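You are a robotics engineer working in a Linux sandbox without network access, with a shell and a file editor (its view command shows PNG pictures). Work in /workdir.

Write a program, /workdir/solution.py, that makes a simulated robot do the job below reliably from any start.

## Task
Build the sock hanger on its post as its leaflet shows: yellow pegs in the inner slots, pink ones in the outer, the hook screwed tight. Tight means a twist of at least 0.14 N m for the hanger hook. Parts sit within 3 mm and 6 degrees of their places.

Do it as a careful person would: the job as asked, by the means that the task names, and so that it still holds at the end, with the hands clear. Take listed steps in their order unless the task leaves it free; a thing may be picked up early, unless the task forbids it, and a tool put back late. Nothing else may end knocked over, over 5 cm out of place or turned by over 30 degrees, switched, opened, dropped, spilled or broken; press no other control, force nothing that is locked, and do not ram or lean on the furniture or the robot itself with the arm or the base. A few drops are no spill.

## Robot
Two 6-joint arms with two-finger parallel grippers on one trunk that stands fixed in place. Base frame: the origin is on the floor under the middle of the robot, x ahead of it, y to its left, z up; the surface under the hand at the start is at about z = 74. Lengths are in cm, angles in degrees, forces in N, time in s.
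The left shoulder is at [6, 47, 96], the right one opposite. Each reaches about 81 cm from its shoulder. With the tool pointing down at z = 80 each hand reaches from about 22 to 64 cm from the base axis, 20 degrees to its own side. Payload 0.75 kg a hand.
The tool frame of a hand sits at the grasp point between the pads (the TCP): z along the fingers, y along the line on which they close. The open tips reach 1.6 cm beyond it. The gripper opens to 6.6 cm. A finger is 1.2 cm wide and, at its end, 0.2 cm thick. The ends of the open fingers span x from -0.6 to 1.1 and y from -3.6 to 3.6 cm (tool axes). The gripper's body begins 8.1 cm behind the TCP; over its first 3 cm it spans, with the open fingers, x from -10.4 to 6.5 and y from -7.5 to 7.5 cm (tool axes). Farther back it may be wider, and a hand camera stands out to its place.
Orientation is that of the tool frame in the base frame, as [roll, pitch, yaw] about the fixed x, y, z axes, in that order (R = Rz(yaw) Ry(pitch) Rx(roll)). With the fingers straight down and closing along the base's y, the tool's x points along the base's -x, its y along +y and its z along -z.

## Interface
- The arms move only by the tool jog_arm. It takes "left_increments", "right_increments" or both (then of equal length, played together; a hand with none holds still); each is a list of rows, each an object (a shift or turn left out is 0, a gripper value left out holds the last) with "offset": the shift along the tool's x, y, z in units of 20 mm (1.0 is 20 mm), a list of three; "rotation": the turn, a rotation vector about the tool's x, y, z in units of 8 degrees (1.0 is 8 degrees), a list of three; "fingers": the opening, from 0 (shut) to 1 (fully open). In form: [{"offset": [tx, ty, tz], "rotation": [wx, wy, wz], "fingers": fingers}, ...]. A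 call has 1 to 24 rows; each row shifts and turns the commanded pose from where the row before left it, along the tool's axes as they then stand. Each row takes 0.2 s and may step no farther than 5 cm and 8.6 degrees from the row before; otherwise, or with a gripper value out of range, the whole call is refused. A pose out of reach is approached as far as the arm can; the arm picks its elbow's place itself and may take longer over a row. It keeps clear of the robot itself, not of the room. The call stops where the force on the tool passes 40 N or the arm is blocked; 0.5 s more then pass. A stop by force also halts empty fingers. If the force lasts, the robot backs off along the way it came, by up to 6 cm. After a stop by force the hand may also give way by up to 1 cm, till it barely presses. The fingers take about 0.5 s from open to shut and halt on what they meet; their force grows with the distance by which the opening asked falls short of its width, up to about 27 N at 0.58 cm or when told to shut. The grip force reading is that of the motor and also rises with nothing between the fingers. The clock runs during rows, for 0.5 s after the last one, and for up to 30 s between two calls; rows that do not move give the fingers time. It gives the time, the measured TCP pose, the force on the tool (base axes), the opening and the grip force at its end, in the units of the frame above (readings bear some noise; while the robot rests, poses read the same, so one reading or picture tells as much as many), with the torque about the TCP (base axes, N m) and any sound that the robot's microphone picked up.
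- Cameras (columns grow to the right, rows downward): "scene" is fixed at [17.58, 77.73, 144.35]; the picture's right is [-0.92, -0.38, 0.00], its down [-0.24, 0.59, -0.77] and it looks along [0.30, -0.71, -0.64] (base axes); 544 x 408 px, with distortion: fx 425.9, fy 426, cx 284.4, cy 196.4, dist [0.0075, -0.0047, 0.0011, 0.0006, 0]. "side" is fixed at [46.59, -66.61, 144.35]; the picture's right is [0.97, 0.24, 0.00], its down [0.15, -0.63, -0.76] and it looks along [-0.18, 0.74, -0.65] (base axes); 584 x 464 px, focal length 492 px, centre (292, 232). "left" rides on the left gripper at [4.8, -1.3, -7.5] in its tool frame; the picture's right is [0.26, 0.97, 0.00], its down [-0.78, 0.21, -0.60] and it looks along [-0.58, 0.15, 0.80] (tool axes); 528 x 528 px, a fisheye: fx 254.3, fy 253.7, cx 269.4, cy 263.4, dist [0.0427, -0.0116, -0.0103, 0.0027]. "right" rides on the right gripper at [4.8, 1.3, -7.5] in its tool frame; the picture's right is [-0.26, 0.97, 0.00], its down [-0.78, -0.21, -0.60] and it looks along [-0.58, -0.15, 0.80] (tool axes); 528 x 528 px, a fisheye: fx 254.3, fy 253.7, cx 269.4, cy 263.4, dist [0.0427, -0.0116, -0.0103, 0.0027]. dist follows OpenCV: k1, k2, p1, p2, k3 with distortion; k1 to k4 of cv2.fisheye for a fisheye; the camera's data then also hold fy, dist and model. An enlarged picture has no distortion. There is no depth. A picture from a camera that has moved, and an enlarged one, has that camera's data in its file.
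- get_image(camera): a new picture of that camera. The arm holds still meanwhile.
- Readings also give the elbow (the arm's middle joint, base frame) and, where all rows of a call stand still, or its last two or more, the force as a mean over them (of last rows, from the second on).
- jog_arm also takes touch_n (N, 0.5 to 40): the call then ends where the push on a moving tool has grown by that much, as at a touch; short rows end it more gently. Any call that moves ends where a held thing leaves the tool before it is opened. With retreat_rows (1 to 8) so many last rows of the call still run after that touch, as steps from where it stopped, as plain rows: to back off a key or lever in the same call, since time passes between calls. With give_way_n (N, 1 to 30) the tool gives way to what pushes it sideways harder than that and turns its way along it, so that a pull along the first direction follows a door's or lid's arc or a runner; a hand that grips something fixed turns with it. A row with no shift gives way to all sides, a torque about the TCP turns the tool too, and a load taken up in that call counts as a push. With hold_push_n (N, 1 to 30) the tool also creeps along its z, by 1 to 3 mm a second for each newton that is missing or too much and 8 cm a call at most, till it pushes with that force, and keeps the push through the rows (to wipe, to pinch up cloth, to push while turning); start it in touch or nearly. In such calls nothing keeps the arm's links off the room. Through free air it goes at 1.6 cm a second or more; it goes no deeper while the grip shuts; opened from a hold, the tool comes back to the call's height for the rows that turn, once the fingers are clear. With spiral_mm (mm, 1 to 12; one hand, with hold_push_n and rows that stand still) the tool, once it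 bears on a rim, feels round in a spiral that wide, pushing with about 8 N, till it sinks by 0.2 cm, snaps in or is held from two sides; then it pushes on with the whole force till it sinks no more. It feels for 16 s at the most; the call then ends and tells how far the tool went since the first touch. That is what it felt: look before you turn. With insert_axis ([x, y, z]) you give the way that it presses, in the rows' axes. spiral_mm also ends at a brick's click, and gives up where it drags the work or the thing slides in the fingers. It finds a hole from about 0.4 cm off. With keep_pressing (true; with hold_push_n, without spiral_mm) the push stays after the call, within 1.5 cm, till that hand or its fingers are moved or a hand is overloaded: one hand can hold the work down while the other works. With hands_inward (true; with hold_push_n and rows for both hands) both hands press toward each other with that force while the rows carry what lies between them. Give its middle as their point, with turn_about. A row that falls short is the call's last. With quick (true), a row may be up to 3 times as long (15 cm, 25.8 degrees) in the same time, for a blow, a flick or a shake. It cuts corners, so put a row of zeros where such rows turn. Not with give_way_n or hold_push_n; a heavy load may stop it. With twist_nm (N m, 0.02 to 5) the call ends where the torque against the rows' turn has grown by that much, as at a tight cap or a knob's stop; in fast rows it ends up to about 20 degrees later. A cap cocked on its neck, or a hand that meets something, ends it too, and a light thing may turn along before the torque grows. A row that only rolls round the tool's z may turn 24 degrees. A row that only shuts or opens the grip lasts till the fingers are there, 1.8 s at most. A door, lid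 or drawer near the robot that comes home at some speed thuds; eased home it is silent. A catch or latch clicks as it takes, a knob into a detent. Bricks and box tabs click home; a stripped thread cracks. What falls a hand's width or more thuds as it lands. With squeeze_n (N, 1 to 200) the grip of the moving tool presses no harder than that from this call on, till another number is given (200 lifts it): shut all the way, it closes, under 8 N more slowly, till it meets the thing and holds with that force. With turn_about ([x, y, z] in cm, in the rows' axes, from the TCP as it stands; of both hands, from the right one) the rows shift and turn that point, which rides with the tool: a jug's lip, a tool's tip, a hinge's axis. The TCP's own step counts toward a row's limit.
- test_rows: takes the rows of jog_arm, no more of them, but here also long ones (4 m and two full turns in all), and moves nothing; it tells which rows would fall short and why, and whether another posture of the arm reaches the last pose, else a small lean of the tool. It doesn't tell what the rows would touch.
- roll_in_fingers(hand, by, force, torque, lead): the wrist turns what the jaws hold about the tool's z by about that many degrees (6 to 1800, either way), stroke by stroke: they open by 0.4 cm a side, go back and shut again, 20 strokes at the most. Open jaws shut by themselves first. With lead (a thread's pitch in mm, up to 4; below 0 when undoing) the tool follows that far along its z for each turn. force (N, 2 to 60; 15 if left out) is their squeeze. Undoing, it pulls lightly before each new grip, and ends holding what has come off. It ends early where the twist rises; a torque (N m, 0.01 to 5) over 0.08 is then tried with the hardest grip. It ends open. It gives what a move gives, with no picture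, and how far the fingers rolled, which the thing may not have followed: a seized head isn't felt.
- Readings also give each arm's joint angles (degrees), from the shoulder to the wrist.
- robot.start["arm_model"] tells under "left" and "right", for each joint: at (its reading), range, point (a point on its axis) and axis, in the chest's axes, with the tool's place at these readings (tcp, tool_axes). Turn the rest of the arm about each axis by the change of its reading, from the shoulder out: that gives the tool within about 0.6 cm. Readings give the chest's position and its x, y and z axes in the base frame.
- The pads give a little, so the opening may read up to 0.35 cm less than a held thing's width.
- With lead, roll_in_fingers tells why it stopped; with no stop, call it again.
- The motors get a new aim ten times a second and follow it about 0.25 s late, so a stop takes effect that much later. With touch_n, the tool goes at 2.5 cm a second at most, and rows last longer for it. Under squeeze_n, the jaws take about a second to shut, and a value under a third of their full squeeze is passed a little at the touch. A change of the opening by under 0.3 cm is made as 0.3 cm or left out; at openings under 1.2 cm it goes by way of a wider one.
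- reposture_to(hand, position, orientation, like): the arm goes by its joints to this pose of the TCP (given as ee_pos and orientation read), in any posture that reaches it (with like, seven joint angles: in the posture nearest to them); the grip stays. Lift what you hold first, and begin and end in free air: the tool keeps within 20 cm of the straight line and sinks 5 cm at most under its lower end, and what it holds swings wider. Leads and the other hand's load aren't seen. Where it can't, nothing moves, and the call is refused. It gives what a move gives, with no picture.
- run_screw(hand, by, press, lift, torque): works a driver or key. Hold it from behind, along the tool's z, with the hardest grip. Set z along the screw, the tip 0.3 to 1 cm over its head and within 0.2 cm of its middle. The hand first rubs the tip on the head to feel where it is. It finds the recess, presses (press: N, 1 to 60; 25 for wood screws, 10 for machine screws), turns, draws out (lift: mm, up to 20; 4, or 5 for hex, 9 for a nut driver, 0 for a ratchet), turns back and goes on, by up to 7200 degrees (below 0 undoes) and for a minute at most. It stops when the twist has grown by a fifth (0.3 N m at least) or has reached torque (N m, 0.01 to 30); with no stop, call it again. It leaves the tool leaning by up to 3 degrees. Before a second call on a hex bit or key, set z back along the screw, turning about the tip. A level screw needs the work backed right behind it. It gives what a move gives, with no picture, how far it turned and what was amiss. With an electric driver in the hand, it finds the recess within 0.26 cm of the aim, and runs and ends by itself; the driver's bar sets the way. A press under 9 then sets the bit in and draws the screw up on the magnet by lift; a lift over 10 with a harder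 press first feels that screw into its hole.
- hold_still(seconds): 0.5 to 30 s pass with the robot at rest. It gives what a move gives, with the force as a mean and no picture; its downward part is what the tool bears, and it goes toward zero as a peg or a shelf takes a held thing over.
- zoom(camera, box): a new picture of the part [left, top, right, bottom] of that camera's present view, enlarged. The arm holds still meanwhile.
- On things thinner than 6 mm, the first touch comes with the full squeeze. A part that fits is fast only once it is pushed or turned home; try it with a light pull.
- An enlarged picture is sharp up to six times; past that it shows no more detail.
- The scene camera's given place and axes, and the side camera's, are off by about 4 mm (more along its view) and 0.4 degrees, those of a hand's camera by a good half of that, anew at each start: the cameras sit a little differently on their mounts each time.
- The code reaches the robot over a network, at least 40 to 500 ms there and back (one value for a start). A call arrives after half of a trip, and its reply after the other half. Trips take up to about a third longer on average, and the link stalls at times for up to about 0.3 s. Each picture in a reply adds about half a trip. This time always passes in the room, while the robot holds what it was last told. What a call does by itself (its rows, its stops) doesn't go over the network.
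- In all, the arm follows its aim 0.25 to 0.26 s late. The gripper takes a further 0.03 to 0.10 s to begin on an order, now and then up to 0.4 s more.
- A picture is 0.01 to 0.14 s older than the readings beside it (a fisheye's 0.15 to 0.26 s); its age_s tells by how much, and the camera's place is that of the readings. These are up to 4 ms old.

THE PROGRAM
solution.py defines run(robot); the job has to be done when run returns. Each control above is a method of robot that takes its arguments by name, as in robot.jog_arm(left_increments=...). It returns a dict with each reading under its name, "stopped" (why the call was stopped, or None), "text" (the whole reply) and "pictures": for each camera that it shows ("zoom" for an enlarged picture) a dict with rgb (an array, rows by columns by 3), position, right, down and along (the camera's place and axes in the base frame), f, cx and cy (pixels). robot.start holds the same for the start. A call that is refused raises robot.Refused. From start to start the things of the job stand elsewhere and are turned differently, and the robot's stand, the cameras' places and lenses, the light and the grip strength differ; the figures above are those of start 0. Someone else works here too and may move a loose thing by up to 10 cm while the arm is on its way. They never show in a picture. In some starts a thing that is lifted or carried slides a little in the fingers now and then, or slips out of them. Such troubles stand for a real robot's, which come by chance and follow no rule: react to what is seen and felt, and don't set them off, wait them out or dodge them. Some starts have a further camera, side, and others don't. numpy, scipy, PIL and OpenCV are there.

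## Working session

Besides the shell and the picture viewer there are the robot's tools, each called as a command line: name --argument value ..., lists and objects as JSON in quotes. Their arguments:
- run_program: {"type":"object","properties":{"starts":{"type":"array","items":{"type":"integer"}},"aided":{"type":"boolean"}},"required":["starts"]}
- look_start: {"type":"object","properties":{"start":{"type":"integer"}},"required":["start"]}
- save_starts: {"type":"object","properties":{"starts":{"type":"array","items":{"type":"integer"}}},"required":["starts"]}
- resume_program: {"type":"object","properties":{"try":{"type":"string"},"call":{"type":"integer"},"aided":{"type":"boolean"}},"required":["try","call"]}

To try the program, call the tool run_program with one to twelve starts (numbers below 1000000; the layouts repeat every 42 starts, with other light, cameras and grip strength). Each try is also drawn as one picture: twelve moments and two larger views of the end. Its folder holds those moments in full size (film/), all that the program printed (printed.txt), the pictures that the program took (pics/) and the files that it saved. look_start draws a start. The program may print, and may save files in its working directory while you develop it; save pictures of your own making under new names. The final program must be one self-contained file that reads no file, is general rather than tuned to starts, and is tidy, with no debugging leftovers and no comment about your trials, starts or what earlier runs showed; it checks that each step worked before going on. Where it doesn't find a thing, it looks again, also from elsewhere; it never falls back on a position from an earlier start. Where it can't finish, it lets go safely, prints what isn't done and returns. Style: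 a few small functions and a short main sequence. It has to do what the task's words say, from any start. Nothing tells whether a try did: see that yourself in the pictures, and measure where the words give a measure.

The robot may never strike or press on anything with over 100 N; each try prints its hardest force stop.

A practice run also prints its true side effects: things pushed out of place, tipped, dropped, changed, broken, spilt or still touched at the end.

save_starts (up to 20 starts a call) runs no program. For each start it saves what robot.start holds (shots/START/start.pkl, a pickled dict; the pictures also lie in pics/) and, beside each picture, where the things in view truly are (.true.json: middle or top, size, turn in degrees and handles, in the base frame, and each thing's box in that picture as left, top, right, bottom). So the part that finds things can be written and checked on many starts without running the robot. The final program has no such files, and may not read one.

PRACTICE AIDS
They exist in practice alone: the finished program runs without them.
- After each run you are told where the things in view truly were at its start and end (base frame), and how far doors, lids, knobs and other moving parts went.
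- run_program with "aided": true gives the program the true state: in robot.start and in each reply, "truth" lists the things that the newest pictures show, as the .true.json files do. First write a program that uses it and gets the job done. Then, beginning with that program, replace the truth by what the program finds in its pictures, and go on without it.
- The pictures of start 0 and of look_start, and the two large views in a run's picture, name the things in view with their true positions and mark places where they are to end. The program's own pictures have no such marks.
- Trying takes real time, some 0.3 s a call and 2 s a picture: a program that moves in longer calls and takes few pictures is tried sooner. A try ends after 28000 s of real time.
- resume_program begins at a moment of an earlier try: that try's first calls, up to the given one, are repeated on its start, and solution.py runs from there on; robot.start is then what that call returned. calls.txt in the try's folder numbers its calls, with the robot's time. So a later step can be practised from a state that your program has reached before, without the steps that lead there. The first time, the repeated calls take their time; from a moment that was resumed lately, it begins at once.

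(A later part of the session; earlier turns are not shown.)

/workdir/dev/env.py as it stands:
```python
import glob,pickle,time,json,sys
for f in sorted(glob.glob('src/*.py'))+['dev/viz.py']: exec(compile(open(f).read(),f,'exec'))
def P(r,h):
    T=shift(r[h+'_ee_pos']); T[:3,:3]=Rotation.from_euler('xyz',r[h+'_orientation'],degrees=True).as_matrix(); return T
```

```bash
cd /workdir && cat src/40_* src/50_* src/60_*
```

```text
# ---------------------------------------------------------------- the arms' kinematics

UPPER_ARM, FOREARM, HAND = np.array([6.0, 0, 30]), 30.0, 20.0
AXES = np.array([Z, Y, Y, Z, Y, Z])
LOW = np.array([-174.5, -103.5, 16, -174.5, -104.5, -174.5])
HIGH = np.array([174.5, 69.7, 177.5, 174.5, 125.5, 174.5])
NEVER = np.inf  # the cost of what can't be done


def links(shoulder, joints):
    """The frames of the six joints and of the TCP, for one set of joint angles or for many."""
    joints = np.asarray(joints, float)
    pose = np.broadcast_to(shift(shoulder), joints.shape[:-1] + (4, 4))
    frames = []
    for k, link in enumerate((0 * Z, 0 * Z, UPPER_ARM, 0 * Z, FOREARM * Z, 0 * Z)):
        pose = pose @ shift(link) @ turn(joints[..., k, None] * AXES[k])
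        frames.append(pose)
    return frames + [pose @ shift(HAND * Z)]


def solve(shoulder, poses):
    """Joint angles (elbow up, wrist bent down) for one TCP pose or for many; a stretched arm where it's too far."""
    wrist = poses[..., :3, 3] - HAND * poses[..., :3, 2] - shoulder
    upper, kink = norm(UPPER_ARM), np.arctan2(UPPER_ARM[0], UPPER_ARM[2])
    bend = np.arccos(np.clip(((wrist ** 2).sum(-1) - upper ** 2 - FOREARM ** 2) / (2 * upper * FOREARM), -1, 1))
    waist = np.arctan2(wrist[..., 1], wrist[..., 0])
    lean = (np.arctan2(norm(wrist[..., :2], axis=-1), wrist[..., 2])
            - np.arctan2(FOREARM * np.sin(bend), upper + FOREARM * np.cos(bend)))
    forearm = turn(np.degrees(waist)[..., None] * Z) @ turn(np.degrees(lean + bend)[..., None] * Y)
    r = np.swapaxes(forearm[..., :3, :3], -1, -2) @ poses[..., :3, :3]
    return np.degrees(np.stack([waist, lean - kink, bend + kink, np.arctan2(r[..., 1, 2], r[..., 0, 2]),
                                np.arccos(np.clip(r[..., 2, 2], -1, 1)), np.arctan2(r[..., 2, 1], -r[..., 2, 0])], -1))


def like(joints, other):
    """The same postures, with the wrist turned over where that is nearer to the other joint angles."""
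    both = np.stack([joints, joints * [1, 1, 1, 1, -1, 1] + [0, 0, 0, 180, 0, 180]])
    apart = (both - other + 180) % 360 - 180
    return other + np.where((abs(apart[0]) - abs(apart[1])).sum(-1, keepdims=True) <= 0, *apart)


def strain(joints):
    """0 for an easy posture; it grows toward a straight wrist, a stretched elbow and limits, and is NEVER there."""
    spare = np.minimum(joints - [-90, -90, 30, -170, -100, -170], [90, 66.5, 170, 170, 121, 170] - joints)
    near = (soft(spare, np.array([10, 8, 22, 25, 15, 25]), 0) ** 2).sum(-1) + 5 * soft(abs(joints[..., 4]), 26, 0) ** 3
    return np.where(spare.min(-1) > 0, near, NEVER)
# ---------------------------------------------------------------- a hand with its camera

SAG = np.array([0, -0.3, -0.15, 0, -0.05, 0])  # how far a joint's aim lies from where it rests, on average
DROOP = np.array([0, -0.033, 0, 0, 0, 0])  # how that changes with each cm of reach
FRICTION = np.array([0.12, 0.75, 0.4, 0.2, 0.25, 0.2])  # and how much farther ahead while it moves


class Trouble(Exception):
    """A step didn't work out."""


class Part:
    """play: by how many degrees the part may be turned from its known pose."""
    seated, play = False, 4.0

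    def __init__(self, shape, pose):
        self.shape, self.pose = shape, pose


def read_pose(reply, name):
    pose = shift(reply[name + '_ee_pos'])
    pose[:3, :3] = Rotation.from_euler('xyz', reply[name + '_orientation'], degrees=True).as_matrix()
    return pose


def row_between(a, b):
    step = inv(a) @ b
    return {'offset': (step[:3, 3] / 2).tolist(), 'rotation': (rotvec(step) / 8).tolist()}


class Hand:
    """joints and pose are the readings put right by offsets; target is where the joints were last sent.

    held is the part in the fingers and grasp tells how it sits there."""

    def __init__(self, robot, name):
        self.robot, self.name = robot, name
        self.shoulder = np.add(robot.start['chest position'], robot.start['arm_model'][name]['point'][1])
        self.sense = -np.sign(self.shoulder[1])  # in which the robot counts the joints that roll
        self.home = np.array([20 * self.sense, -18, 100, 0, 95, 0])
        self.lens = View(robot.start['pictures'][name])
        self.mount = self.given_mount = inv(read_pose(robot.start, name)) @ self.lens.pose
        self.offsets, self.bias = np.zeros(6), np.zeros(6)
        self.held = self.grasp = None
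        self.update(robot.start)
        self.restart()

    def update(self, reply):
        self.reply, self.opening = reply, reply[self.name + '_grip_width']
        told = np.delete(reply[self.name + '_joint angles'], 2) * [self.sense, 1, 1, self.sense, 1, self.sense]
        self.reading = like(solve(self.shoulder, read_pose(reply, self.name)), told)
        self.joints = self.reading + self.offsets
        self.pose = self.pose_at(self.joints)
        if self.held:
            self.held.pose = self.pose @ inv(self.grasp.pose)

    def restart(self, lead=0.0):
        """Go on from where the arm stands, as the robot does after a stop."""
        self.aim, self.target, self.way = self.reading + lead, self.joints, np.zeros(6)

    def lead(self, joints):
        """How far ahead of these joint angles the aim has to be, against sag and friction."""
        reach = norm((self.pose_at(joints)[:3, 3] - self.shoulder)[:2])
        return SAG + DROOP * (reach - 44) + FRICTION * self.way

    def pose_at(self, joints):
        return links(self.shoulder, joints)[-1]

    def joints_for(self, poses):
        return solve(self.shoulder, poses)

    def jog(self, rows, **options):
        """Play rows; gives why the robot stopped, if it did."""
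        for first in range(0, len(rows), 24):
            self.update(self.robot.jog_arm(**{self.name + '_increments': rows[first:first + 24]}, **options))
            if self.reply['stopped']:
                self.restart()
                return self.reply['stopped']
            if 'out of reach' in self.reply['text']:
                self.restart(self.lead(self.joints))
                return 'it is out of reach'

    def follow(self, path, pace=3.5, still=2, **options):
        """Go through these joint angles, pace cm a row at most."""
        poses = [self.pose_at(self.aim)]
        for joints in path:
            self.way = np.clip(self.way + (joints - self.target) / 0.2, -1, 1)
            aim = np.clip(joints - self.offsets + self.lead(joints) + self.bias, LOW, HIGH)
            for count in itertools.count(1 + int(abs(aim - self.aim).max() / 15)):
                steps = self.pose_at(np.linspace(self.aim, aim, count + 1))
                if all(far <= pace and turned < 8.3 for far, turned in map(gap, steps, steps[1:])):
                    break
            poses += list(steps[1:])
            self.aim, self.target = aim, joints
        stopped = self.jog(list(map(row_between, poses, poses[1:])) + [{}] * still, **options)
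        self.aim, self.target = like(self.aim, self.reading), like(self.target, self.joints)
        if stopped and not options:
            raise Trouble(f'the {self.name} hand was stopped: {stopped}')
        return stopped

    def line_to(self, pose, step=1.0, **options):
        start = self.pose_at(self.target)
        far, turned = gap(start, pose)
        count = 1 + int(max(far / step, turned / 7))
        path = [self.target]
        for k in range(count):
            path.append(like(self.joints_for(blend(start, pose, (k + 1) / count)), path[-1]))
        if (np.abs(path[1:] - np.clip(path[1:], LOW, HIGH)) > [0, 3, 5, 3, 3, 3]).any():
            raise Trouble(f"the {self.name} hand can't go straight there")
        return self.follow(path[1:], **options)

    def miss(self):
        return gap(self.pose, self.pose_at(self.target))[0]

    def settle(self, within, tries=3):
        """In free air: correct the aim till the tool is this near to its target."""
        for _ in range(tries):
            if self.miss() < within or norm(self.reply[self.name + '_ft_force']) > 18:
                break
            goal, short, self.target = self.target, self.target - self.joints, self.joints
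            self.bias = np.clip(self.bias + 0.8 * short * (self.way * short > 0), -2, 2)
            self.follow([goal])

    def set_fingers(self, opening, **options):
        self.jog([{'fingers': min(opening / WIDE_OPEN, 1.0)}], **options)

    def bodies(self, joints=None, opening=None):
        """The gripper and the arm's links, as (solids, pose)."""
        frames = links(self.shoulder, self.joints if joints is None else joints)
        return gripper(frames[-1], self.opening if opening is None else opening) + list(zip(LIMBS, frames[1:4:2]))

    def look(self, points=None):
        """A picture, enlarged around these points of the base frame if any are given."""
        if points is None:
            view = View(self.robot.get_image(camera=self.name)['pictures'][self.name])
        else:
            local = apply(inv(self.pose @ self.mount), points)
            flat = np.clip(local[:, :2] / np.maximum(local[:, 2:], 0.1), -1.25, 1.25)
            window = (flat.min(0) + flat.max(0)) / 2 + np.clip(np.ptp(flat, axis=0).max() / 2, 0.2, 0.75) * box(
                (-1, 1), (-1, 1), [0])[:, :2]
            pixels = self.lens.project(np.column_stack([window, np.ones(4)]))
            half = abs(pixels - pixels.mean(0)).mean()
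            middle = np.clip(pixels.mean(0), half, np.array(self.lens.rgb.shape[1::-1]) - half)
            corners = [int(v) for v in (*(middle - half), *(middle + half))]
            view = View(self.robot.zoom(camera=self.name, box=corners)['pictures']['zoom'])
        view.reading = like(self.joints_for(view.pose @ inv(self.given_mount)), self.reading)
        view.pose = self.pose_at(view.reading + self.offsets) @ self.mount
        return view
# ---------------------------------------------------------------- what stands where, and ways around it


class Scene:
    def __init__(self, robot):
        self.hands = [Hand(robot, name) for name in ('left', 'right')]
        self.hub = Part(HUB, shift([45, 0, 84.5]) @ turn(-45 * Z))  # only to steer by till the hub is found
        self.hub.seated, self.hub.play = True, 1.5
        self.parts, self.hints = [], []
        self.random = np.random.default_rng(0)

    @property
    def board(self):
        return self.hub.pose @ turn(45 * Z)

    def other(self, hand):
        return self.hands[hand is self.hands[0]]

    def forget(self, part):
        """Unless it is in a hand, a part has to be looked for again, first where it was."""
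        if part in self.parts and all(hand.held is not part for hand in self.hands):
            self.parts.remove(part)
            self.hints.insert(0, apply(part.pose, part.shape.middle) * [1, 1, 0] + (self.board[2, 3] + BOARD_TOP) * Z)

    def shift_seated(self, part, pose):
        """Note where a seated part shows. If it is the hub or far off, the board has moved with all that is on it."""
        step, held = apply(pose - part.pose, part.shape.middle), [hand.held for hand in self.hands]
        for other in [self.hub] + self.parts:
            if other is part or other not in held and (part is self.hub or norm(step[:2]) > 1.2):
                other.pose = shift(step) @ other.pose

    def things(self, but=()):
        """All that isn't the robot's or in its hands, as (solids, pose)."""
        but = [*but, *(hand.held for hand in self.hands)]
        return ([(solids, self.board) for solids in (GROUND, POST, RACKS, RESTS, LEAFLET)] + [(STAND, np.eye(4))]
                + [(part.shape, part.pose) for part in [self.hub] + self.parts if part not in but])

    def obstacles(self, hand):
        other = self.other(hand)
        return self.things() + other.bodies() + ([(other.held.shape, other.held.pose)] if other.held else [])

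    def room(self, hand, joints, most, obstacles=None):
        """The clearance of a hand, with what it holds, in this posture."""
        load = [(hand.held.shape, hand.pose_at(joints) @ inv(hand.grasp.pose))] if hand.held else []
        return clearance(load + hand.bodies(joints), obstacles or self.obstacles(hand), most)

    def is_free(self, hand, start, goal, margin):
        """Whether the way between two postures keeps the margin; toward ends that don't, less will do."""
        obstacles = self.obstacles(hand)
        steps = np.linspace(start, goal, 2 + int((abs(goal - start) @ [1, 1, 0.8, 0.4, 0.4, 0.2]) / 1.5))
        ends = [self.room(hand, joints, margin, obstacles) for joints in (start, goal)]
        marks = hand.pose_at(steps) @ [[0, 0, 0], [0, 8, -8], [1.6, -8, -8], [1, 1, 1]]
        run = 0.17 * np.cumsum(norm(np.diff(marks, axis=0, prepend=marks[:1]), axis=1).max(1))
        needs = np.minimum(margin, np.minimum(ends[0] + run, ends[1] + run[-1] - run) - 0.3)
        return all(self.room(hand, steps[k], margin, obstacles) >= needs[k]
                   for k in self.random.permutation(len(steps)) if needs[k] > 0)

    def grow(self, hand, tree, margin):
        """Add a free step to a tree of ways, toward a point that is mostly above and behind its root."""
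        ends = hand.pose_at([way[-1] for way in tree])
        aim = apply(ends[0], -self.random.uniform(0, 8) * Z) + self.random.normal(7 * Z, 7)
        k = norm(ends[:, :3, 3] - aim, axis=1).argmin()
        joints = tree[k][-1]
        homeward = self.random.choice([0, 0, 0.05]) * self.random.random(6) * (hand.home - joints)
        for size in (6, 3, 1.5):
            step = like(hand.joints_for(shift(size * unit(aim - ends[k, :3, 3])) @ ends[k]), joints) + size * homeward
            if strain(step) < NEVER and self.room(hand, step, 2) > margin and self.is_free(hand, joints, step, margin):
                tree.append(tree[k] + [step])
                return True

    def route(self, hand, goal):
        """Waypoints to a posture: steps branch out from both ends till two branches can be joined."""
        trees = [[hand.target]], [[goal]]
        pairs = list(itertools.product(*trees))
        for k, margin in enumerate([1.5] * 80 + [1.0] * 120 + [0.7] * 800):
            for out, back in pairs:
                if self.is_free(hand, out[-1], back[-1], margin + 0.5):
                    return out[1:] + back[::-1]
            tree, other = trees[k % 2], trees[1 - k % 2]
            branches = other[:1] + other[1:][-2:] if self.grow(hand, tree, margin) else []
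            pairs = [(tree[-1], branch)[::1 - k % 2 * 2] for branch in branches]
        raise Trouble(f'the {hand.name} hand finds no free way')

    def travel(self, hand, goal):
        hand.bias *= 0.5
        for joints in self.route(hand, goal):
            hand.follow([joints], pace=2.5 if hand.held else 4.0, still=2 * (joints is goal))
            if joints is not goal and abs(hand.target - joints).max() > 90:
                raise Trouble(f'the {hand.name} wrist has turned over')

    def park(self, hand):
        if abs(hand.target - hand.home).max() > 3:
            self.travel(hand, hand.home)
```

```bash
cd /workdir && cat src/70_* src/75_*
```

```text
# ---------------------------------------------------------------- finding and measuring things

BY_TIPS, CLEAR_AHEAD = unit(np.array([[-0.3, 0, 1], [-0.05, 0, 1]]))  # a hand camera's lines of sight, in tool axes
FAIR, GOOD, SURE = 0.43, 0.55, 0.66  # the least match of a part that must be there, should be there or may be there
LYING, STANDING = (1.5, 10), ((1.5, 1.5, 0.2), (0.5, 0.5, 15))  # how far off a first guess may be
IN_FINGERS = (0.5, 0.15, 0.5), (1, 4, 1)  # and how far a held part may have slid, in tool axes
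ASKEW = (0.5, 0.3, 0.5), (12, 6, 8)  # if it isn't held by flat faces


def ball(point, radius):
    return point + radius * np.vstack([np.eye(3), -np.eye(3)])


def viewpoints(scene, hand, point, distance, sight=BY_TIPS):
    """Free postures in which a hand's camera sees a point from above, the best first."""
    outward = point - hand.shoulder
    heading = np.degrees(np.arctan2(outward[1], outward[0]))
    yaw, tilt, roll = box(range(-60, 61, 20), range(-10, 61, 10), range(-90, 91, 30)).T[..., None]
    poses = shift(point) @ turn((heading + yaw) * Z) @ turn((180 - tilt) * Y) @ turn(roll * Z)
    poses = poses @ shift(-hand.mount[:3, 3] - distance * sight)
    joints = hand.joints_for(poses)
    costs = strain(joints) + 6 * (1 + (poses[:, :3, :3] @ sight)[:, 2]) + (abs(yaw + roll) + abs(yaw))[:, 0] / 200
    things = scene.things()
    return (joints[k] for k in np.argsort(costs) if costs[k] < 4 and scene.room(hand, joints[k], 3, things) >= 3)


def screen(scene, hand, view, but):
    """Tell a view what may hide the part that is looked for."""
    other = scene.other(hand)
    bodies = [(fingers(round(hand.opening, 1)), view.pose @ inv(hand.mount)), (RAIL, view.pose @ inv(hand.mount))]
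    bodies += gripper(other.pose, other.opening)[:2]
    bodies += [(part.shape, part.pose) for part in [scene.hub] + scene.parts if part is not but]
    bodies += [(POST, scene.board), (RACKS, shift(-0.7 * Z) @ scene.board)]
    view.screens = [(solids, inv(view.pose) @ pose, 0.06 if solids is bodies[0][0] else 0.0) for solids, pose in bodies
                    if view.sees(apply(inv(view.pose) @ pose, solids.rim))]


def overhead(view, height, area):
    """Points 0.25 cm apart at this height within area (x range, y range), their pixels, and which are in plain view."""
    x, y = np.meshgrid(*[np.arange(*span, 0.25) for span in area])
    points = np.dstack([x, y, np.full_like(x, height)])
    local = apply(inv(view.pose), points)
    pixels = view.project(local)
    return points, pixels, (view.inside(pixels) & (local[..., 2] > 1) & (sample(view.hidden, pixels) == 0)).astype(float)


def blobs(view, shape, height, area):
    """The middles of the patches of a part's colour, the largest first."""
    points, pixels, clear = overhead(view, height, area)
    shown = cv2.blur(sample(view.mask(shape.colour), pixels) * clear, (3, 3))
    _, labels, stats, _ = cv2.connectedComponentsWithStats((shown > 0.5).astype(np.uint8))
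    return [points[labels == k].mean(0) for k in np.argsort(-stats[:, 4]) if k and stats[k, 4] > 6 * shape.size]


def bars(view, shape, height, area):
    """The middles of white bars that stand out from what is beside them, the plainest first."""
    points, pixels, clear = overhead(view, height, area)
    layers = np.dstack([sample(np.log(view.image[..., 2]), pixels), sample(view.mask(shape.colour), pixels), clear])
    scores = 0
    for way in ring(1, 0, 36)[:18, :2]:
        kernel = cv2.line(np.zeros((61, 61)), *(30 + np.outer((-27, 27), way)).round().astype(int), 1, 2)
        sums = cv2.filter2D(layers * clear[..., None], -1, kernel / kernel.sum(), borderType=cv2.BORDER_CONSTANT)
        beside = np.array([np.roll(sums, (side * way * [1, -1]).round().astype(int), (0, 1)) for side in (-10, 10)])
        steps = sums[..., 0] / (sums[..., 2] + 1e-6) * beside[..., 2] - beside[..., 0]
        scores = np.maximum(scores, (0.7 * steps.min(0) + 0.3 * steps.max(0)) * sums[..., 1] * (sums[..., 2] > 0.75))
    peaks = (scores > 0.22) & (scores == cv2.dilate(scores, np.ones((15, 15))))
    return points[peaks][np.argsort(-scores[peaks])]


def best(fits):
    return max(fits, key=lambda found: found.match)


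def likeliest(view, shape, fits):
    """Of fits that are far apart, the one that also covers the part's colour best."""
    return max(fits, key=lambda found: found.match ** 2 * max(match_outlines(view, shape, [found.pose], 0)[0], 0.01))


def search(view, shape, groups, reach, count=10, slack=LYING):
    """Fits, in the camera's frame, from the likeliest of each group of guesses in the base frame."""
    starts = sorted((match_outlines(view, shape, inv(view.pose) @ poses, reach) for poses in groups), key=lambda s: -s[0])
    return [best(fit(view, shape, pose, slack, span) for span in (12, 32)) for _, pose in starts[:count]]


def polish(scene, view, shape, found, slack, rounds):
    """Try again from poses that would look much the same."""
    for _ in range(rounds if found.share else 0):
        step = scene.random.multivariate_normal(np.zeros(6), inv(found.info)) * scene.random.uniform(0.5, 2)
        found = best([found, fit(view, shape, nudge(found.pose, shape.middle, step), slack, 12)])
    return found


def see_hub(hand, view, guess, reach):
    view.screens = [(fingers(round(hand.opening, 1)), inv(hand.mount), 0.3)]
    return best(search(view, HUB, [[guess @ turn(yaw * Z)] for yaw in (0, -18, 18, -36, 36)], reach))


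def find_hub(scene):
    for hand, y in itertools.product(scene.hands, (0, 15, -15)):
        scene.travel(hand, next(viewpoints(scene, hand, np.array([45, y, 84.5]), 30)))
        for middle in blobs(hand.look(), HUB, 84.0, ((25, 68), (-35, 35)))[:3]:
            view = hand.look(ball(middle, 7))
            found = see_hub(hand, view, shift(middle) @ turn(-45 * Z), 3)
            pose = view.pose @ found.pose
            if found.match > GOOD and angle(pose[:3, 2], Z) < 12 and abs(pose[2, 3] - 84.5) < 4:
                scene.hub.pose = level(pose)
                return
        scene.park(hand)
    raise Trouble('the hub is not to be seen')


def level(pose):
    """The hub's pose set upright, with the socket on its x axis pointing ahead and to the right."""
    return shift(pose[:3, 3]) @ turn((np.degrees(np.arctan2(pose[1, 0], pose[0, 0])) % 90 - 90) * Z)


def hub_sightings(scene, hand):
    """Look at the hub from unlike postures, and at the fingers: they show where the camera sits on the hand."""
    postures = np.array(list(itertools.islice(viewpoints(scene, hand, scene.hub.pose[:3, 3], 21), 120)))
    chosen = [postures[0]]
    while len(chosen) < 6:
        apart = norm((postures[:, None] - chosen) * [1, 1, 1, 1, 1, 0.4], axis=2).min(1)
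        chosen.append(postures[apart.argmax()])
    sightings, mounts, open_fingers = [], [], fingers(round(hand.opening, 1))
    for joints in chosen[:1] + sorted(chosen[1:], key=lambda joints: joints[5]):
        scene.travel(hand, joints)
        tips = apply(hand.pose, box([-1.2, 1.8], [-4.6, 4.6], [1.6]))
        view = hand.look(np.vstack([tips, ball(scene.hub.pose[:3, 3], 6.5)]))
        mounts += [fit(view, open_fingers, inv(hand.given_mount) @ shift(off), (0.4, 0.1), 24)
                   for off in scene.random.normal(0, 0.2, (6, 3))]
        found = see_hub(hand, view, scene.hub.pose, 4)
        if found.match > GOOD and found.share > 0.6 and gap(view.pose @ found.pose, scene.hub.pose)[1] < 20:
            sightings.append((view.reading, found.pose))
    if len(sightings) < 3 or best(mounts).match < GOOD:
        raise Trouble(f"the {hand.name} camera doesn't make out the hub or its fingers")
    hand.mount = shift(inv(best(mounts).pose)[:3, 3] - hand.given_mount[:3, 3]) @ hand.given_mount
    scene.park(hand)
    return sightings


def calibrate(scene):
    """Find the joint offsets with which both hands see the hub in one place."""
    sightings = [hub_sightings(scene, hand) for hand in scene.hands]

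    def hub_at(values):
        return shift(values[12:15]) @ scene.hub.pose @ turn(values[15] * Z)

    def misses(values):
        found = [values[:12] / np.tile([0.8, 0.8, 1.0, 3, 3, 3], 2)]
        for hand, seen, offsets in zip(scene.hands, sightings, values[:12].reshape(2, 6)):
            for reading, pose in seen:
                miss = inv(hub_at(values)) @ hand.pose_at(reading + offsets) @ hand.mount @ pose
                found += [miss[:3, 3] / 0.15, rotvec(miss) / 0.6]
        return np.concatenate(found)

    values = least_squares(misses, np.zeros(16), loss='soft_l1').x
    scene.hub.pose = hub_at(values)
    for hand, offsets in zip(scene.hands, values[:12].reshape(2, 6)):
        hand.target, hand.offsets = hand.target + offsets - hand.offsets, offsets
        hand.update(hand.reply)


def stands(shape, pose):
    return shape is not ARM and angle(pose[:3, 2], Z) < 25


def locate(scene, hand, view, part, reach, least=GOOD):
    """Where a view shows a part that is expected at its known pose, or within reach of it; None if it doesn't."""
    screen(scene, hand, view, part)
    shape, guess, slack, axes, pivot = part.shape, inv(view.pose) @ part.pose, (0.5, part.play), np.eye(3), part.shape.middle
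    turns, loose = np.vstack([0 * Z, scene.random.normal(0, 6, (24, 3))]), LYING
    if part is hand.held:
        guess, slack, axes = inv(hand.grasp.pose @ hand.mount), hand.grasp.slack, hand.grasp.pose[:3, :3]
        pivot = apply(hand.grasp.pose, TIP)
        turns = np.vstack([np.linspace(-48, 48, 25)[:, None] * axis for axis in (axes[:, 1], axes[:, 2], part.pose[2, :3])])
    elif part.seated:
        turns, loose = turns * Z, slack
    elif stands(shape, part.pose) and part.pose[2, 3] < scene.board[2, 3] - 1:
        shape, turns, loose = HEADS.get(shape, shape), 2 * turns * Z, STANDING
    fits = [fit(view, shape, guess, slack, span, axes) for span in (6, 12, 24)]
    for span in (8, 12, 24) * 4:
        step = np.concatenate([axes @ scene.random.normal(0, 0.6 * np.array(s), 3) for s in slack])
        start = nudge(best(fits).pose if span == 8 else guess, pivot, step)
        fits.append(fit(view, shape, guess, slack, span, axes, start))
    found = best(fits)
    if reach and found.match < SURE:
        guesses = np.array([nudge(view.pose @ guess, pivot, np.r_[0, 0, 0, t]) for t in turns])
        far = search(view, shape, guesses[:, None], reach, 6, loose)
        found = likeliest(view, shape, [found] + [f for f in far if f.match > max(found.match + 0.08, least) and f.share > 0.15])
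    return view.pose @ found.pose if found.match > least + 3 * max(0.15 - found.share, 0) else None


def upside_down(view, pose):
    """Whether a view shows that an arm's tenon is on the other side than this pose has it."""
    def tenon(found):
        scan = EdgeScan(view, TENON, found.pose, 5)
        return (scan.hits(found.pose) - 0.42).sum() if scan.share else 0

    def evidence(guess):
        fits = [fit(view, ARM, nudge(guess, 0.5 * Z, np.r_[0, 0, 0, roll * X]), span=span)
                for roll in range(-18, 19, 6) for span in (8, 16)]
        return max(tenon(found) for found in fits if found.match > best(fits).match - 0.05)

    return evidence(inv(view.pose) @ pose @ FLIP) > evidence(inv(view.pose) @ pose) + 12


def around(part, reach):
    return np.vstack([ball(corner, reach) for corner in apply(part.pose, box(*zip(part.shape.low, part.shape.high)))])
# ---------------------------------------------------------------- looking for loose parts

NEEDED = {ARM: 4, HOOK: 1, **dict.fromkeys(PEGS.values(), 4)}
AREA = np.array([[-28, 31], [-60, 60]])  # what is searched, in the board's frame
EDGE = -22  # no part lies nearer than this, or it would fall off the table
SPOTS = box((-13, 0, 13), range(-45, 46, 15), [BOARD_TOP])  # where to look, in the board's frame


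def swept(yaws, tilt, roll):
    return turn(np.array(yaws)[:, None] * Z) @ turn(tilt * Y) @ turn(roll)


def lying_turns(shape):
    """The ways a part may lie, in groups."""
    if shape is ARM:
        return [swept(np.arange(first, first + 180, 7.5), tilt, roll * X)
                for first in (0, 180) for tilt in (-8, 8) for roll in range(0, 360, 90)]
    if shape is HOOK:
        return [swept(range(0, 360, 12), tilt, roll * Z) for roll in range(0, 360, 30) for tilt in (89, 103)]
    return [swept(range(0, 360, 12), tilt, roll * Z) for tilt, roll in ((93, 0), (93, 90), (180, 0))]


def along(eye, spot, height):
    """The point at this height on the line from an eye through a spot."""
    return eye + (spot - eye) * (height - eye[2]) / (spot[2] - eye[2])


def identify(scene, view, shape, spot):
    """The pose of the part that a view shows at a patch of its colour, if it is one."""
    def fits(shown, groups, floor, count, slack):
        heights = [scene.board[2, 3] + floor - apply(turns[0], shown.extent - shown.middle)[:, 2].min() for turns in groups]
        groups = [shift(along(view.pose[:3, 3], spot, height)) @ turns @ shift(-shown.middle)
                  for turns, height in zip(groups, heights)]
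        return [polish(scene, view, shown, found, slack, int(100 * max(0, found.match - 0.5)))
                for found in search(view, shown, groups, 4, count, slack)]

    def rests(found):
        corners = apply(inv(scene.board) @ view.pose @ found.pose, shape.extent)
        return -1.6 < GROUND.distance(corners).min() < 3.0 and corners[:, 0].mean() > EDGE

    found = [f for f in fits(shape, lying_turns(shape), BOARD_TOP, 8, LYING) if not stands(shape, view.pose @ f.pose)]
    if shape is not ARM:
        found += fits(HEADS.get(shape, shape), [swept([yaw], 0, 0 * Z) for yaw in range(0, 360, 24)],
                      BOARD_TOP if shape is HOOK else RACK_TOP, 3, STANDING)
    found = [f for f in found if f.match > SURE and f.share > (0.8 if shape is ARM else 0.25) and rests(f)]
    if found:
        pose = view.pose @ likeliest(view, shape, found).pose
        return pose @ FLIP if shape is ARM and upside_down(view, pose) else pose


def new_part(scene, shape, pose):
    """A part set on what bears it: an arm on a face, a peg that stands in a rack, a hook that stands on its disc."""
    part = Part(shape, pose)
    roll = (np.degrees(np.arctan2(pose[2, 1], pose[2, 2])) + 45) % 90 - 45
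    if shape is ARM and abs(roll) < 20:
        part.pose, part.play = nudge(pose, 0.5 * Z, np.r_[0, 0, 0, -roll * X]), np.array([1.5, 4, 4])
    if stands(shape, pose):
        part.pose, part.play = upright(pose), 1.0
        if shape is not HOOK:
            part.pose[2, 3] = scene.board[2, 3] + RACK_TOP
    sunk = GROUND.distance(apply(inv(scene.board) @ part.pose, shape.extent)).min()
    part.pose = shift(max(-sunk, 0) * Z) @ part.pose
    return part


def missing(scene):
    return [shape for shape, count in NEEDED.items() for _ in range(count - sum(part.shape is shape for part in scene.parts))]


def look_around(scene, hand):
    """Note the missing parts that a hand's camera shows from where it is."""
    def may_be_new(spot):
        beyond = eye + 1.1 * (spot - eye)
        return norm((spot - eye)[:2]) < 27 and spot[0] > scene.board[0, 3] + EDGE and not any(
            part.shape.cut(apply(inv(part.pose), beyond[None]), apply(inv(part.pose), eye), 0.4)
            for part in scene.parts if part.shape is shape)

    view = hand.look()
    eye = view.pose[:3, 3]
    screen(scene, hand, view, None)
    for shape in dict.fromkeys(missing(scene)):
        spots = (bars if shape is ARM else blobs)(view, shape, scene.board[2, 3] + BOARD_TOP + 1.2, AREA + scene.board[:2, 3:])
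        for spot in itertools.islice(filter(may_be_new, spots), missing(scene).count(shape) + 1):
            close = hand.look(ball(spot, shape.size + 3.5))
            screen(scene, hand, close, None)
            pose = identify(scene, close, shape, spot)
            if pose is not None and all(norm(apply(pose - part.pose, shape.middle)) > 0.9
                                        for part in scene.parts if part.shape is shape):
                scene.parts.append(new_part(scene, shape, pose))
            if shape not in missing(scene):
                break


def survey(scene):
    """Look over the board, first where there are hints, till no part is missing."""
    near, scene.hints = scene.hints or [scene.board[:3, 3] + BOARD_TOP * Z], []
    spots = apply(scene.board, SPOTS + scene.random.normal(0, [2, 2, 0], SPOTS.shape))
    for spot in [*near, *spots[np.argsort(norm(spots - near[0], axis=1))]]:
        if not missing(scene):
            break
        hand = min(scene.hands, key=lambda hand: norm(hand.shoulder - spot))
        joints = next(viewpoints(scene, hand, spot, 30, CLEAR_AHEAD), None)
        if joints is not None:
            scene.park(scene.other(hand))
            hand.set_fingers(1.0)
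            scene.travel(hand, joints)
            look_around(scene, hand)
```

```bash
cd /workdir && cat src/80_*; cat dev/hooks.py; cat dev/off.py; cat dev/show.py
```

```text
# ---------------------------------------------------------------- choosing grasps and hands

SPARES = (1.6, 0), (0.9, 2)  # how much wider than a part the fingers come to it, with the risk of that
BACK = 5.0  # and from how far
SKEWS = (22, 1.2), (-22, 1.2), (42, 2.4), (-42, 2.4)  # turns of the fingers across a part, with the width that they add
APART = 0.7  # the least room between the two grippers
HANDOVER = 3.0  # the cost of passing a part to the other hand
MEETINGS = (shift(box((-11, -3), range(-20, 21, 10), (8, 14, 20)))[:, None]
            @ turn(Rotation.random(500, random_state=0).as_rotvec(degrees=True))).reshape(-1, 4, 4)


class Grasp:
    """The tool's pose in a part's frame and the opening to come with.

    risk: how poorly it holds; awkward: how ill it suits fitting the part; slack: how far the part may shift."""
    seen = False

    def __init__(self, pose, lean, width, opening, risk, awkward, slack):
        self.pose, self.lean, self.width, self.opening = pose, lean, width, opening
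        self.risk, self.awkward, self.slack = risk, awkward, slack

    def bodies(self, back=0.0):
        return gripper(self.pose @ shift(-back * Z), self.opening)

    def keeps_off(self, other):
        """Whether this grasp can be made and undone while the other holds."""
        holding = gripper(other.pose, other.width)
        return clearance(gripper(self.pose, self.width) + self.bodies() + self.bodies(2.5), holding, APART) >= APART


def pinches(step, middle, closing, up, half, width, risk, awkward=NEVER, slack=IN_FINGERS):
    """Grasps about a middle, coming down against up; deep ones, and ones whose tips stay within half below it."""
    for lean, side, (spare, tight) in itertools.product(np.arange(-90, 91, step), (1, -1), SPARES):
        sin, cos = np.sin(np.radians(lean)), np.cos(np.radians(lean))
        along = sin * np.cross(up, closing) - cos * up
        deep = 0.9 - 0.5 * abs(sin)
        shallow = max((half - 0.2 - 0.5 * abs(sin)) / max(cos, 0.01), -0.1)
        for depth in [deep, shallow] if shallow < deep - 0.2 else [min(deep, shallow)]:
            pose = frame(middle + depth * along, side * closing, along) @ shift(-TIP)
            yield Grasp(pose, lean, width, width + spare, risk + tight + deep - depth, awkward + (lean / 60) ** 2, slack)


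def arm_faces():
    """Across the bar, on its flats, on the tenon; and, for arms that lie far off, rolled or turned askew."""
    for side in (1, -1):
        for x, awkward in ((2.6, 0), (3.4, 1)):
            yield x * X + 0.5 * Z, Y, side * Z, 0.5, 2.2, 0, awkward if side > 0 else NEVER
        for x, risk in ((5.4, 0), (10.5, 0), (13.2, 0.3), (14.3, 1)):
            yield x * X + 0.5 * Z, Y, side * Z, 0.5, 2.2, risk
            yield x * X + 0.5 * Z, Z, side * Y, 1.1, 1.0, risk
        yield 2.1 * X - 1.2 * Z, X, unit(side * Y - Z), 0.8, 1.6, 1.5
        for x, (skew, half, width) in itertools.product((2.1, 4, 10.5, 14.3), ((22, 0.9, 2.3), (45, 0.9, 2.3), (68, 0.5, 1.4))):
            for skewed in turn(skew * np.array([X, -X])):
                yield x * X + 0.5 * Z, apply(skewed, Y), apply(skewed, side * Z), half, width, 7, NEVER, ASKEW
        for x, (skew, extra) in itertools.product((3.4, 13.2), SKEWS):
            for closing, up, half, width in ((Y, side * Z, 0.5, 2.2), (Z, side * Y, 1.1, 1.0)):
                yield x * X + 0.5 * Z, apply(turn(skew * up), closing), up, half, width + extra, 6 + extra, NEVER, ASKEW


def hook_faces():
    """On the ring, the nut, the stem and the disc's rim."""
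    yield 9.7 * Z, Y, Z, 1.2, 0.76, 0, 0
    for out in ring(1, 0, 12):
        yield 2.2 * out + 0.3 * Z, Z, out, 1.1, 0.6, 0.5
        if out[1] >= 0 > -out[0] - 0.9:
            yield 1.7 * Z, out, Z, 1.0, 2.7, 0, 0.5
            yield 4.0 * Z, out, Z, 1.1, 0.76, 1.5, NEVER, ASKEW


def peg_faces():
    """On the head and on the body; and askew, for pegs that lie under the hanger."""
    for closing, up, head, body, awkward in ((Y, X, 1.4, 1.0, 2.5), (X, Y, 2.2, 1.5, 0)):
        yield 0.6 * Z, closing, Z, 0.45, head, 0, awkward
        yield -2.35 * Z, closing, Z, 0.7, body, 0, awkward + 1
        yield -4.3 * Z, closing, Z, 0.7, body, 0.2
        for side, z, (skew, extra) in itertools.product((up, -up), (-1.7, -4.0), SKEWS):
            yield z * Z, apply(turn(skew * up), closing), side, 1.4 - body / 2, body + extra, 6 + extra, NEVER, ASKEW


@functools.cache
def grasps(shape):
    found = [grasp for face in {ARM: arm_faces, HOOK: hook_faces}.get(shape, peg_faces)()
             for grasp in pinches(7.5 if shape in PEGS.values() and len(face) < 8 else 15, *face)
             if clearance(grasp.bodies() + grasp.bodies(2.5), [(shape, np.eye(4))], 0.15) >= 0.15]
    for grasp in found:
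        slant = angle(apply(grasp.pose, CAMERA) - shape.low[2] * Z, Z)
        grasp.awkward += 3 * soft(slant, 60, 85) + (shape is not ARM) * 4 * soft(slant, 18, 5)
    return found


class Lifting:
    """A part's way from where it lies. stations: (its pose, how far back the tool is, fingers open, least room)."""
    cost = 0

    def __init__(self, part):
        self.height = 7.5 if part.shape in PEGS.values() and part.pose[2, 2] > 0.9 else 4.0
        self.stations = [(part.pose, 0.3, False, 0.2), (part.pose, 0.3, True, 0.2), (part.pose, 1.5, True, 0.35),
                         (part.pose, BACK, True, 0.5)]
        self.stations += [(shift(height * Z) @ part.pose, 0, False, 0.35) for height in np.arange(self.height, 1, -2)]


def easiest(scene, hand, part, choice, ways):
    """(cost, way) for each grasp of a choice that can go one of the ways; far worse ones than the best are left out."""
    tools = np.array([grasp.pose @ shift(-0.5 * Z * (grasp is hand.grasp)) for grasp in choice])
    joints = hand.joints_for(np.array([[pose @ tools @ shift(-back * Z) for pose, back, *_ in way.stations] for way in ways]))
    swing = np.ptp(joints, axis=1).max(-1)
    costs = strain(joints).max(1) + np.where(swing > 170, NEVER, 5 * soft(swing, 50, 150)) + [[way.cost] for way in ways]
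    if isinstance(ways[0], Lifting):
        costs += [grasp.risk for grasp in choice]
    else:
        costs += [grasp.awkward for grasp in choice] + 2 * soft(joints[..., 2].min(1), 62, 30) ** 2
    things, found, limit = scene.things([part]), {}, NEVER
    for k, n in zip(*np.unravel_index(np.argsort(costs, None), costs.shape)):
        cost, grasp = costs[k, n], choice[n]
        if cost >= limit:
            break
        for posture, (*_, wide, least) in zip(joints[k, :, n], ways[k].stations):
            if cost < NEVER and grasp not in found:
                room = clearance(hand.bodies(posture, grasp.opening if wide else grasp.width), things, 2 * least + 0.2)
                cost += NEVER if room < least else soft(room, 2 * least + 0.2, least)
        if cost < NEVER and grasp not in found:
            found[grasp], limit = (cost, ways[k]), min(limit, cost + 2 * HANDOVER)
    return found


def meeting(scene, part, given, taken):
    """The giver's joint angles where a part can pass from one (hand, grasp) to another; None if there are none."""
    (giver, first), (taker, second) = given, taken
    if not (first.keeps_off(second) and second.keeps_off(first)):
        return None
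    poses = scene.board @ MEETINGS @ shift(-part.shape.middle)
    for hand, grasp in (given, taken):
        poses = poses[strain(hand.joints_for(poses @ grasp.pose)) < 0.35]
    if not len(poses):
        return None
    joints = np.array([[hand.joints_for(poses @ grasp.pose @ shift(-back * Z)) for back in (0, BACK)]
                       for hand, grasp in (given, taken)])
    costs = (strain(joints).sum((0, 1)) + np.ptp(joints, axis=1).max((0, 2)) / 40 + poses[:, 2, 3] / 20
             + (abs(joints[..., 3]) / 200 + abs(joints[..., 5]) / 400).sum((0, 1)) / 2)
    things = scene.things([part])
    for k in np.argsort(costs)[:40]:
        (gives, gone), (takes, coming) = [[hand.bodies(posture, grasp.opening) for posture in postures]
                                          for (hand, grasp), postures in zip((given, taken), joints[:, :, k])]
        if (costs[k] < NEVER and clearance(gives[3:], takes[3:], 3) >= 3
                and clearance([(part.shape, poses[k])] + gives + gone + takes + coming, things, 3) >= 3):
            return joints[0, 0, k]


def plan(scene, parts, places):
    """The cheapest chain of (hand, grasp) that takes one of these parts to one of the places: (part, chain, fitting).

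    Near arms come first, since seated ones would cover them."""
    shape, starts, ends = parts[0].shape, [], {}
    for hand in scene.hands:
        choice = grasps(shape) + [hand.grasp] * (hand.held in parts)
        ways = [Fitting(scene, hand, *place, MATES[shape], entry) for place in places for entry in MATES[shape].entries]
        fitted = easiest(scene, hand, parts[0], [grasp for grasp in choice if grasp.awkward < NEVER], ways)
        ends.update({(hand, grasp): end for grasp, end in fitted.items()})
        for part in parts:
            far = (shape is ARM) * norm(apply(part.pose, shape.middle) - scene.hub.pose[:3, 3])
            picks = {hand.grasp: (0, None)} if hand.held is part else {}
            if not any(holder.held for holder in scene.hands):
                suited = [grasp for grasp in choice if grasp.slack is not ASKEW or not stands(shape, part.pose)]
                picks = easiest(scene, hand, part, suited, [Lifting(part)])
            starts += [(cost + far, part, [(hand, grasp)]) for grasp, (cost, _) in picks.items()]
    relays = [(hand, grasp) for hand in scene.hands for grasp in grasps(shape) if grasp.risk < 0.5 and grasp.lean % 45 == 0]
    holds = [*ends, *(relays[k] for k in scene.random.permutation(len(relays))[:200])]
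    least = {hand: min((cost for cost, way in ends.values() if way.hand is hand), default=NEVER) for hand in scene.hands}
    queue, reached, order = [], set(), itertools.count()

    def offer(cost, part, chain):
        hand = chain[-1][0]
        passing = HANDOVER + min(least[scene.other(hand)], HANDOVER + least[hand])
        for rest, way in ((passing, None), ends.get(chain[-1], (NEVER, None))):
            if rest < NEVER:
                heapq.heappush(queue, (cost + rest, next(order), cost, part, chain, way))

    for start in starts:
        offer(*start)
    while queue:
        *_, cost, part, chain, way = heapq.heappop(queue)
        if (way or chain[-1] not in reached) and (len(chain) == 1 or meeting(scene, part, *chain[-2:]) is not None):
            if way:
                return part, chain, way
            reached.add(chain[-1])
            for hand, grasp in holds:
                if hand is not chain[-1][0] and (hand, grasp) not in reached and grasp is not hand.grasp:
                    offer(cost + HANDOVER + grasp.risk, part, chain + [(hand, grasp)])
import pickle,time,traceback
np.set_printoptions(precision=2,suppress=True,linewidth=250)
LOG=open('log.txt','w'); DUMP=[]; TRUTH=[None]; NOW=[0.0]
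def say(*a): print('%6.1f'%NOW[0],*a,file=LOG,flush=True)
def pp(T): return '%s %s'%(T[:3,3],rotvec(T).round(1))
_jog=Hand.jog
def jog(self,rows,**o):
    r=_jog(self,rows,**o); NOW[0]=self.reply['t']; T=self.pose_at(self.target)
    say(self.name[0],len(rows),o or '','q',self.joints.round(),'p',self.pose[:3,3],'err',self.pose[:3,3]-T[:3,3],'lag',self.aim-self.reading,'F',self.reply[self.name+'_ft_force'],self.reply[self.name+'_moment'],'w',self.opening,r or '')
    if o or r: say('   TEXT',[l for l in self.reply['text'].split('\n') if not any(k in l for k in('_ee_pos','_orientation','_ft_force','_moment','_grip_','_joint angles','_elbow','chest ')) and not l.startswith('t:')])
    return r
Hand.jog=jog
class Tap:
    def __init__(s,robot): s.__dict__.update(r=robot,n=0,pics=0,start=robot.start,Refused=robot.Refused); TRUTH[0]=robot.start.get('truth')
    def __getattr__(s,k):
        f=getattr(s.r,k)
        def g(**a):
            r=f(**a); s.n+=1
            if r.get('pictures'): s.pics+=1; TRUTH[0]=r.get('truth'); s.last=list(r['pictures'].values())[0]
            return r
        return g
_look=Hand.look
def look(self,points=None):
    v=_look(self,points); v.id=len(DUMP); v.hand=self.name
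    DUMP.append(dict(hand=self.name,pic={k:x for k,x in self.robot.last.items() if k!='rgb'},jpg=cv2.imencode('.png',v.rgb)[1],pose=v.pose,mount=self.mount,opening=self.opening,truth=TRUTH[0],call=self.robot.n,t=NOW[0],fits=[]))
    say('LOOK',v.id,self.name,'call',self.robot.n); return v
Hand.look=look
def dump(): pickle.dump(DUMP,open('views.pkl','wb'))
def truth(name): return [t for t in TRUTH[0] or [] if name in t['name']]
def sname(s): return {HUB:'HUB',**{v:'HEAD' for v in HEADS.values()},ARM:'ARM',HOOK:'HOOK',PEGS['yellow']:"PEGS['yellow']",PEGS['pink']:"PEGS['pink']"}.get(s)
LASTFIT=[]
_fit=fit
def fit(view,shape,pose,*a,**k):
    f=_fit(view,shape,pose,*a,**k); LASTFIT.append(f); return f
_locate=locate
def locate(scene,hand,view,part,*a,**k):
    LASTFIT.clear(); r=_locate(scene,hand,view,part,*a,**k); f=max(LASTFIT,key=lambda f:f.match) if r is None else min(LASTFIT,key=lambda f:sum(gap(view.pose@f.pose,r)))
    DUMP[view.id]['fits'].append((sname(part.shape),f.pose,f.match,f.share,inv(view.pose)@part.pose)); T=view.pose@f.pose; m=part.shape.middle
    say('  locate',sname(part.shape),'n',len(LASTFIT),'m %.2f s %.2f'%(f.match,f.share),'mid',apply(T,m),'moved',apply(T,m)-apply(part.pose,m),rotvec(T@inv(part.pose)).round(1),'' if r is not None else 'REJECTED'); return r
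SHAPES={'HUB':HUB,'ARM':ARM,'HOOK':HOOK,"PEGS['yellow']":PEGS['yellow'],"PEGS['pink']":PEGS['pink']}
import io
class _P(pickle.Pickler):
    def persistent_id(s,o):
        if isinstance(o,Shape): return 'S'+sname(o)
        if isinstance(o,Tap): return 'robot'
        if isinstance(o,View): return 'view'
        if isinstance(o,Scene): return None
def _state(o): return o.__dict__
def checkpoint(scene,tag='',**extra):
    r=scene.hands[0].robot; allp=[scene.hub]+scene.parts
    def enc(v):
        if isinstance(v,Part): return ('#part',allp.index(v))
        if isinstance(v,Shape): return ('#shape',sname(v))
        if isinstance(v,Hand): return ('#hand',scene.hands.index(v))
        if isinstance(v,Grasp): return ('#grasp',dict(v.__dict__))
        if isinstance(v,(list,tuple)): return ('#seq',type(v)==list,[enc(x) for x in v])
        if isinstance(v,dict): return ('#dict',[(enc(k),enc(x)) for k,x in v.items()])
        return v
    E=lambda o,skip=():{k:enc(v) for k,v in o.__dict__.items() if k not in skip}
    st=dict(parts=[E(p) for p in allp],hands=[E(h,('robot','lens','reply')) for h in scene.hands],lens=[{k:x for k,x in h.lens.__dict__.items() if k not in('rgb','image','masks','screens')} for h in scene.hands],scene=E(scene,('hands','hub','parts')),extra={k:enc(v) for k,v in extra.items()},n=r.n)
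    pickle.dump(st,open('state_%d.pkl'%r.n,'wb')); say('CHECKPOINT',r.n,tag)
def restore(robot,st):
    scene=Scene.__new__(Scene); robot.n=st['n']; allp=[Part.__new__(Part) for _ in st['parts']]; scene.hands=[Hand.__new__(Hand) for _ in range(2)]
    def dec(v):
        if isinstance(v,tuple) and v and isinstance(v[0],str):
            if v[0]=='#part': return allp[v[1]]
            if v[0]=='#shape': return SHAPES[v[1]]
            if v[0]=='#hand': return scene.hands[v[1]]
            if v[0]=='#grasp': g=Grasp.__new__(Grasp); g.__dict__.update(v[1]); return g
            if v[0]=='#seq': return (list if v[1] else tuple)(dec(x) for x in v[2])
            if v[0]=='#dict': return {dec(k):dec(x) for k,x in v[1]}
        return v
    for o,d in zip(allp+scene.hands+[scene],st['parts']+st['hands']+[st['scene']]): o.__dict__.update({k:dec(v) for k,v in d.items()})
    scene.hub,scene.parts=allp[0],allp[1:]; scene.hub.seated,scene.hub.play=True,1.5
    for h in scene.hands: h.__dict__.setdefault('grasp',None); h.sense=-np.sign(h.shoulder[1])
    scene.__dict__.setdefault('hints',[])
    for h,l in zip(scene.hands,st['lens']):
        h.robot=robot; h.lens=View.__new__(View); h.lens.__dict__.update(l,rgb=np.zeros((528,528,3),np.uint8)); h.update(robot.start)
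    return scene,{k:dec(v) for k,v in st['extra'].items()}
STATE=None; LASTPART=[None]
_flook=Fitting.look
def flook(self,*a):
    r=_flook(self,*a); rel=inv(self.goal)@self.hand.held.pose
    say('FIT past',r[0],'h %.2f'%r[1],'rot',rotvec(rel).round(1),'F',self.hand.reply[self.hand.name+'_ft_force'],'goal',self.goal[:3,3]-r[2]*Z,rotvec(inv(self.target.pose@self.seat)@self.goal).round(1)); return r
Fitting.look=flook
def traced(name,show=lambda r:r,owner=None):
    g=getattr(owner,name) if owner else globals()[name]
    def f(*a,**k):
        t0=time.process_time()
        try: r=g(*a,**k)
        except Trouble as t: say('STEP',name,'TROUBLE',t); raise
        say('STEP',name,show(r),'cpu %.1f'%(time.process_time()-t0)); return r
    setattr(owner,name,f) if owner else globals().__setitem__(name,f)
def gname(h,g):
    p=apply(g.pose,TIP); return '%s tip%s z%s x%s w%.1f'%(h.name[0],p.round(1),g.pose[:3,2].round(1),g.pose[:3,0].round(1),g.width)
def showplan(r):
    part,chain,f=r; LASTPART[0]=part; return '%s %s | %s | cost %.1f seat %s entry %s'%(sname(part.shape),apply(part.pose,part.shape.middle).round(1),' > '.join(gname(*h) for h in chain),f.cost,apply(f.goal,part.shape.middle).round(1),f.toward)
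traced('choose',showplan)
for n in ('pick_up','hand_over','insert','recover','stroke','screw','survey','put_down'): traced(n)
for n in ('enter','push','inspect','straighten'): traced(n,owner=Fitting)
_see=Fitting.see_target
def see_target(self,*a):
    r=_see(self,*a)
    if self.target.shape is ARM:
        c=apply(self.target.pose,ARM.middle); t=min(truth('hanger arm'),key=lambda t:norm(c-t['centre']),default=None); h=truth('hub')
        say('YAW',r,'%.1f'%rotvec(inv(self.target.pose@self.seat)@self.goal)[2],'true',t and (t['yaw']+90)%90-45,'hub',h and h[0]['yaw']+45)
    return r
Fitting.see_target=see_target
_identify=identify
def identify(scene,view,shape,spot):
    LASTFIT.clear(); t0=time.process_time(); r=_identify(scene,view,shape,spot); d=DUMP[-1]; fs=sorted(LASTFIT,key=lambda f:-f.match)
    f=fs[0] if r is None else min(fs,key=lambda f:sum(gap(d['pose']@f.pose,r)))
    d['fits'].append((sname(shape),f.pose,f.match,f.share,None)); d['spot']=spot; d['board']=scene.board; d['known']=[(sname(p.shape),p.pose) for p in scene.parts]; d['ok']=r is not None
    T=d['pose']@f.pose; c=apply(T,shape.middle); ts=truth({ARM:'hanger arm',HOOK:'hook'}.get(shape,shape.colour+' peg')); t=min(ts,key=lambda t:norm(c-t['centre']),default=None)
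    say('IDENT',len(DUMP)-1,sname(shape),'m %.2f s %.2f'%(f.match,f.share),c,'tilt %.0f'%angle(T[:3,2],Z),'OK' if r is not None else 'NONE','true',t and (c-t['centre'],t['tilt']),'cpu %.1f'%(time.process_time()-t0)); return r
def true_all():
    return {t['name']+str(t['centre']):t for d in DUMP for t in d['truth'] or []}

_ud=upside_down
def upside_down(view,pose):
    r=_ud(view,pose)
    if r: say('STEP FLIPPED view',getattr(view,'id',None))
    return r
def report(scene): return ''.join(str(len(seated(scene,s))) for s in NEEDED)
exec(open('dev/u11.py').read().split("if __name__")[0])
def views(run): return pickle.load(open(run+'/views.pkl','rb'))
def load(d):
    v=View({**d['pic'],'rgb':cv2.imdecode(d['jpg'],1)}); v.pose=d['pose']; return v
exec(open('dev/env.py').read())
def load(d):
    v=View({**d['pic'],'rgb':cv2.imdecode(d['jpg'],1)}); v.pose=d['pose']; return v
if __name__=='__main__':
    D=pickle.load(open(sys.argv[1]+'/views.pkl','rb')); ids=eval(sys.argv[2]) if len(sys.argv)>2 else range(len(D))
    ims=[]
    for i in ids:
        v=load(D[i]); im=draw(v,[(eval(s),p) for s,p,*_ in D[i]['fits']]); label(im,'%d %s t%.0f '%(i,D[i]['hand'],D[i]['t'])+' '.join('%.2f/%.2f'%f[2:4] for f in D[i]['fits'])); ims.append(im)
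    cols=int(sys.argv[3]) if len(sys.argv)>3 else 6
    sheet(ims,cols,size=min(528,1920//cols))
```

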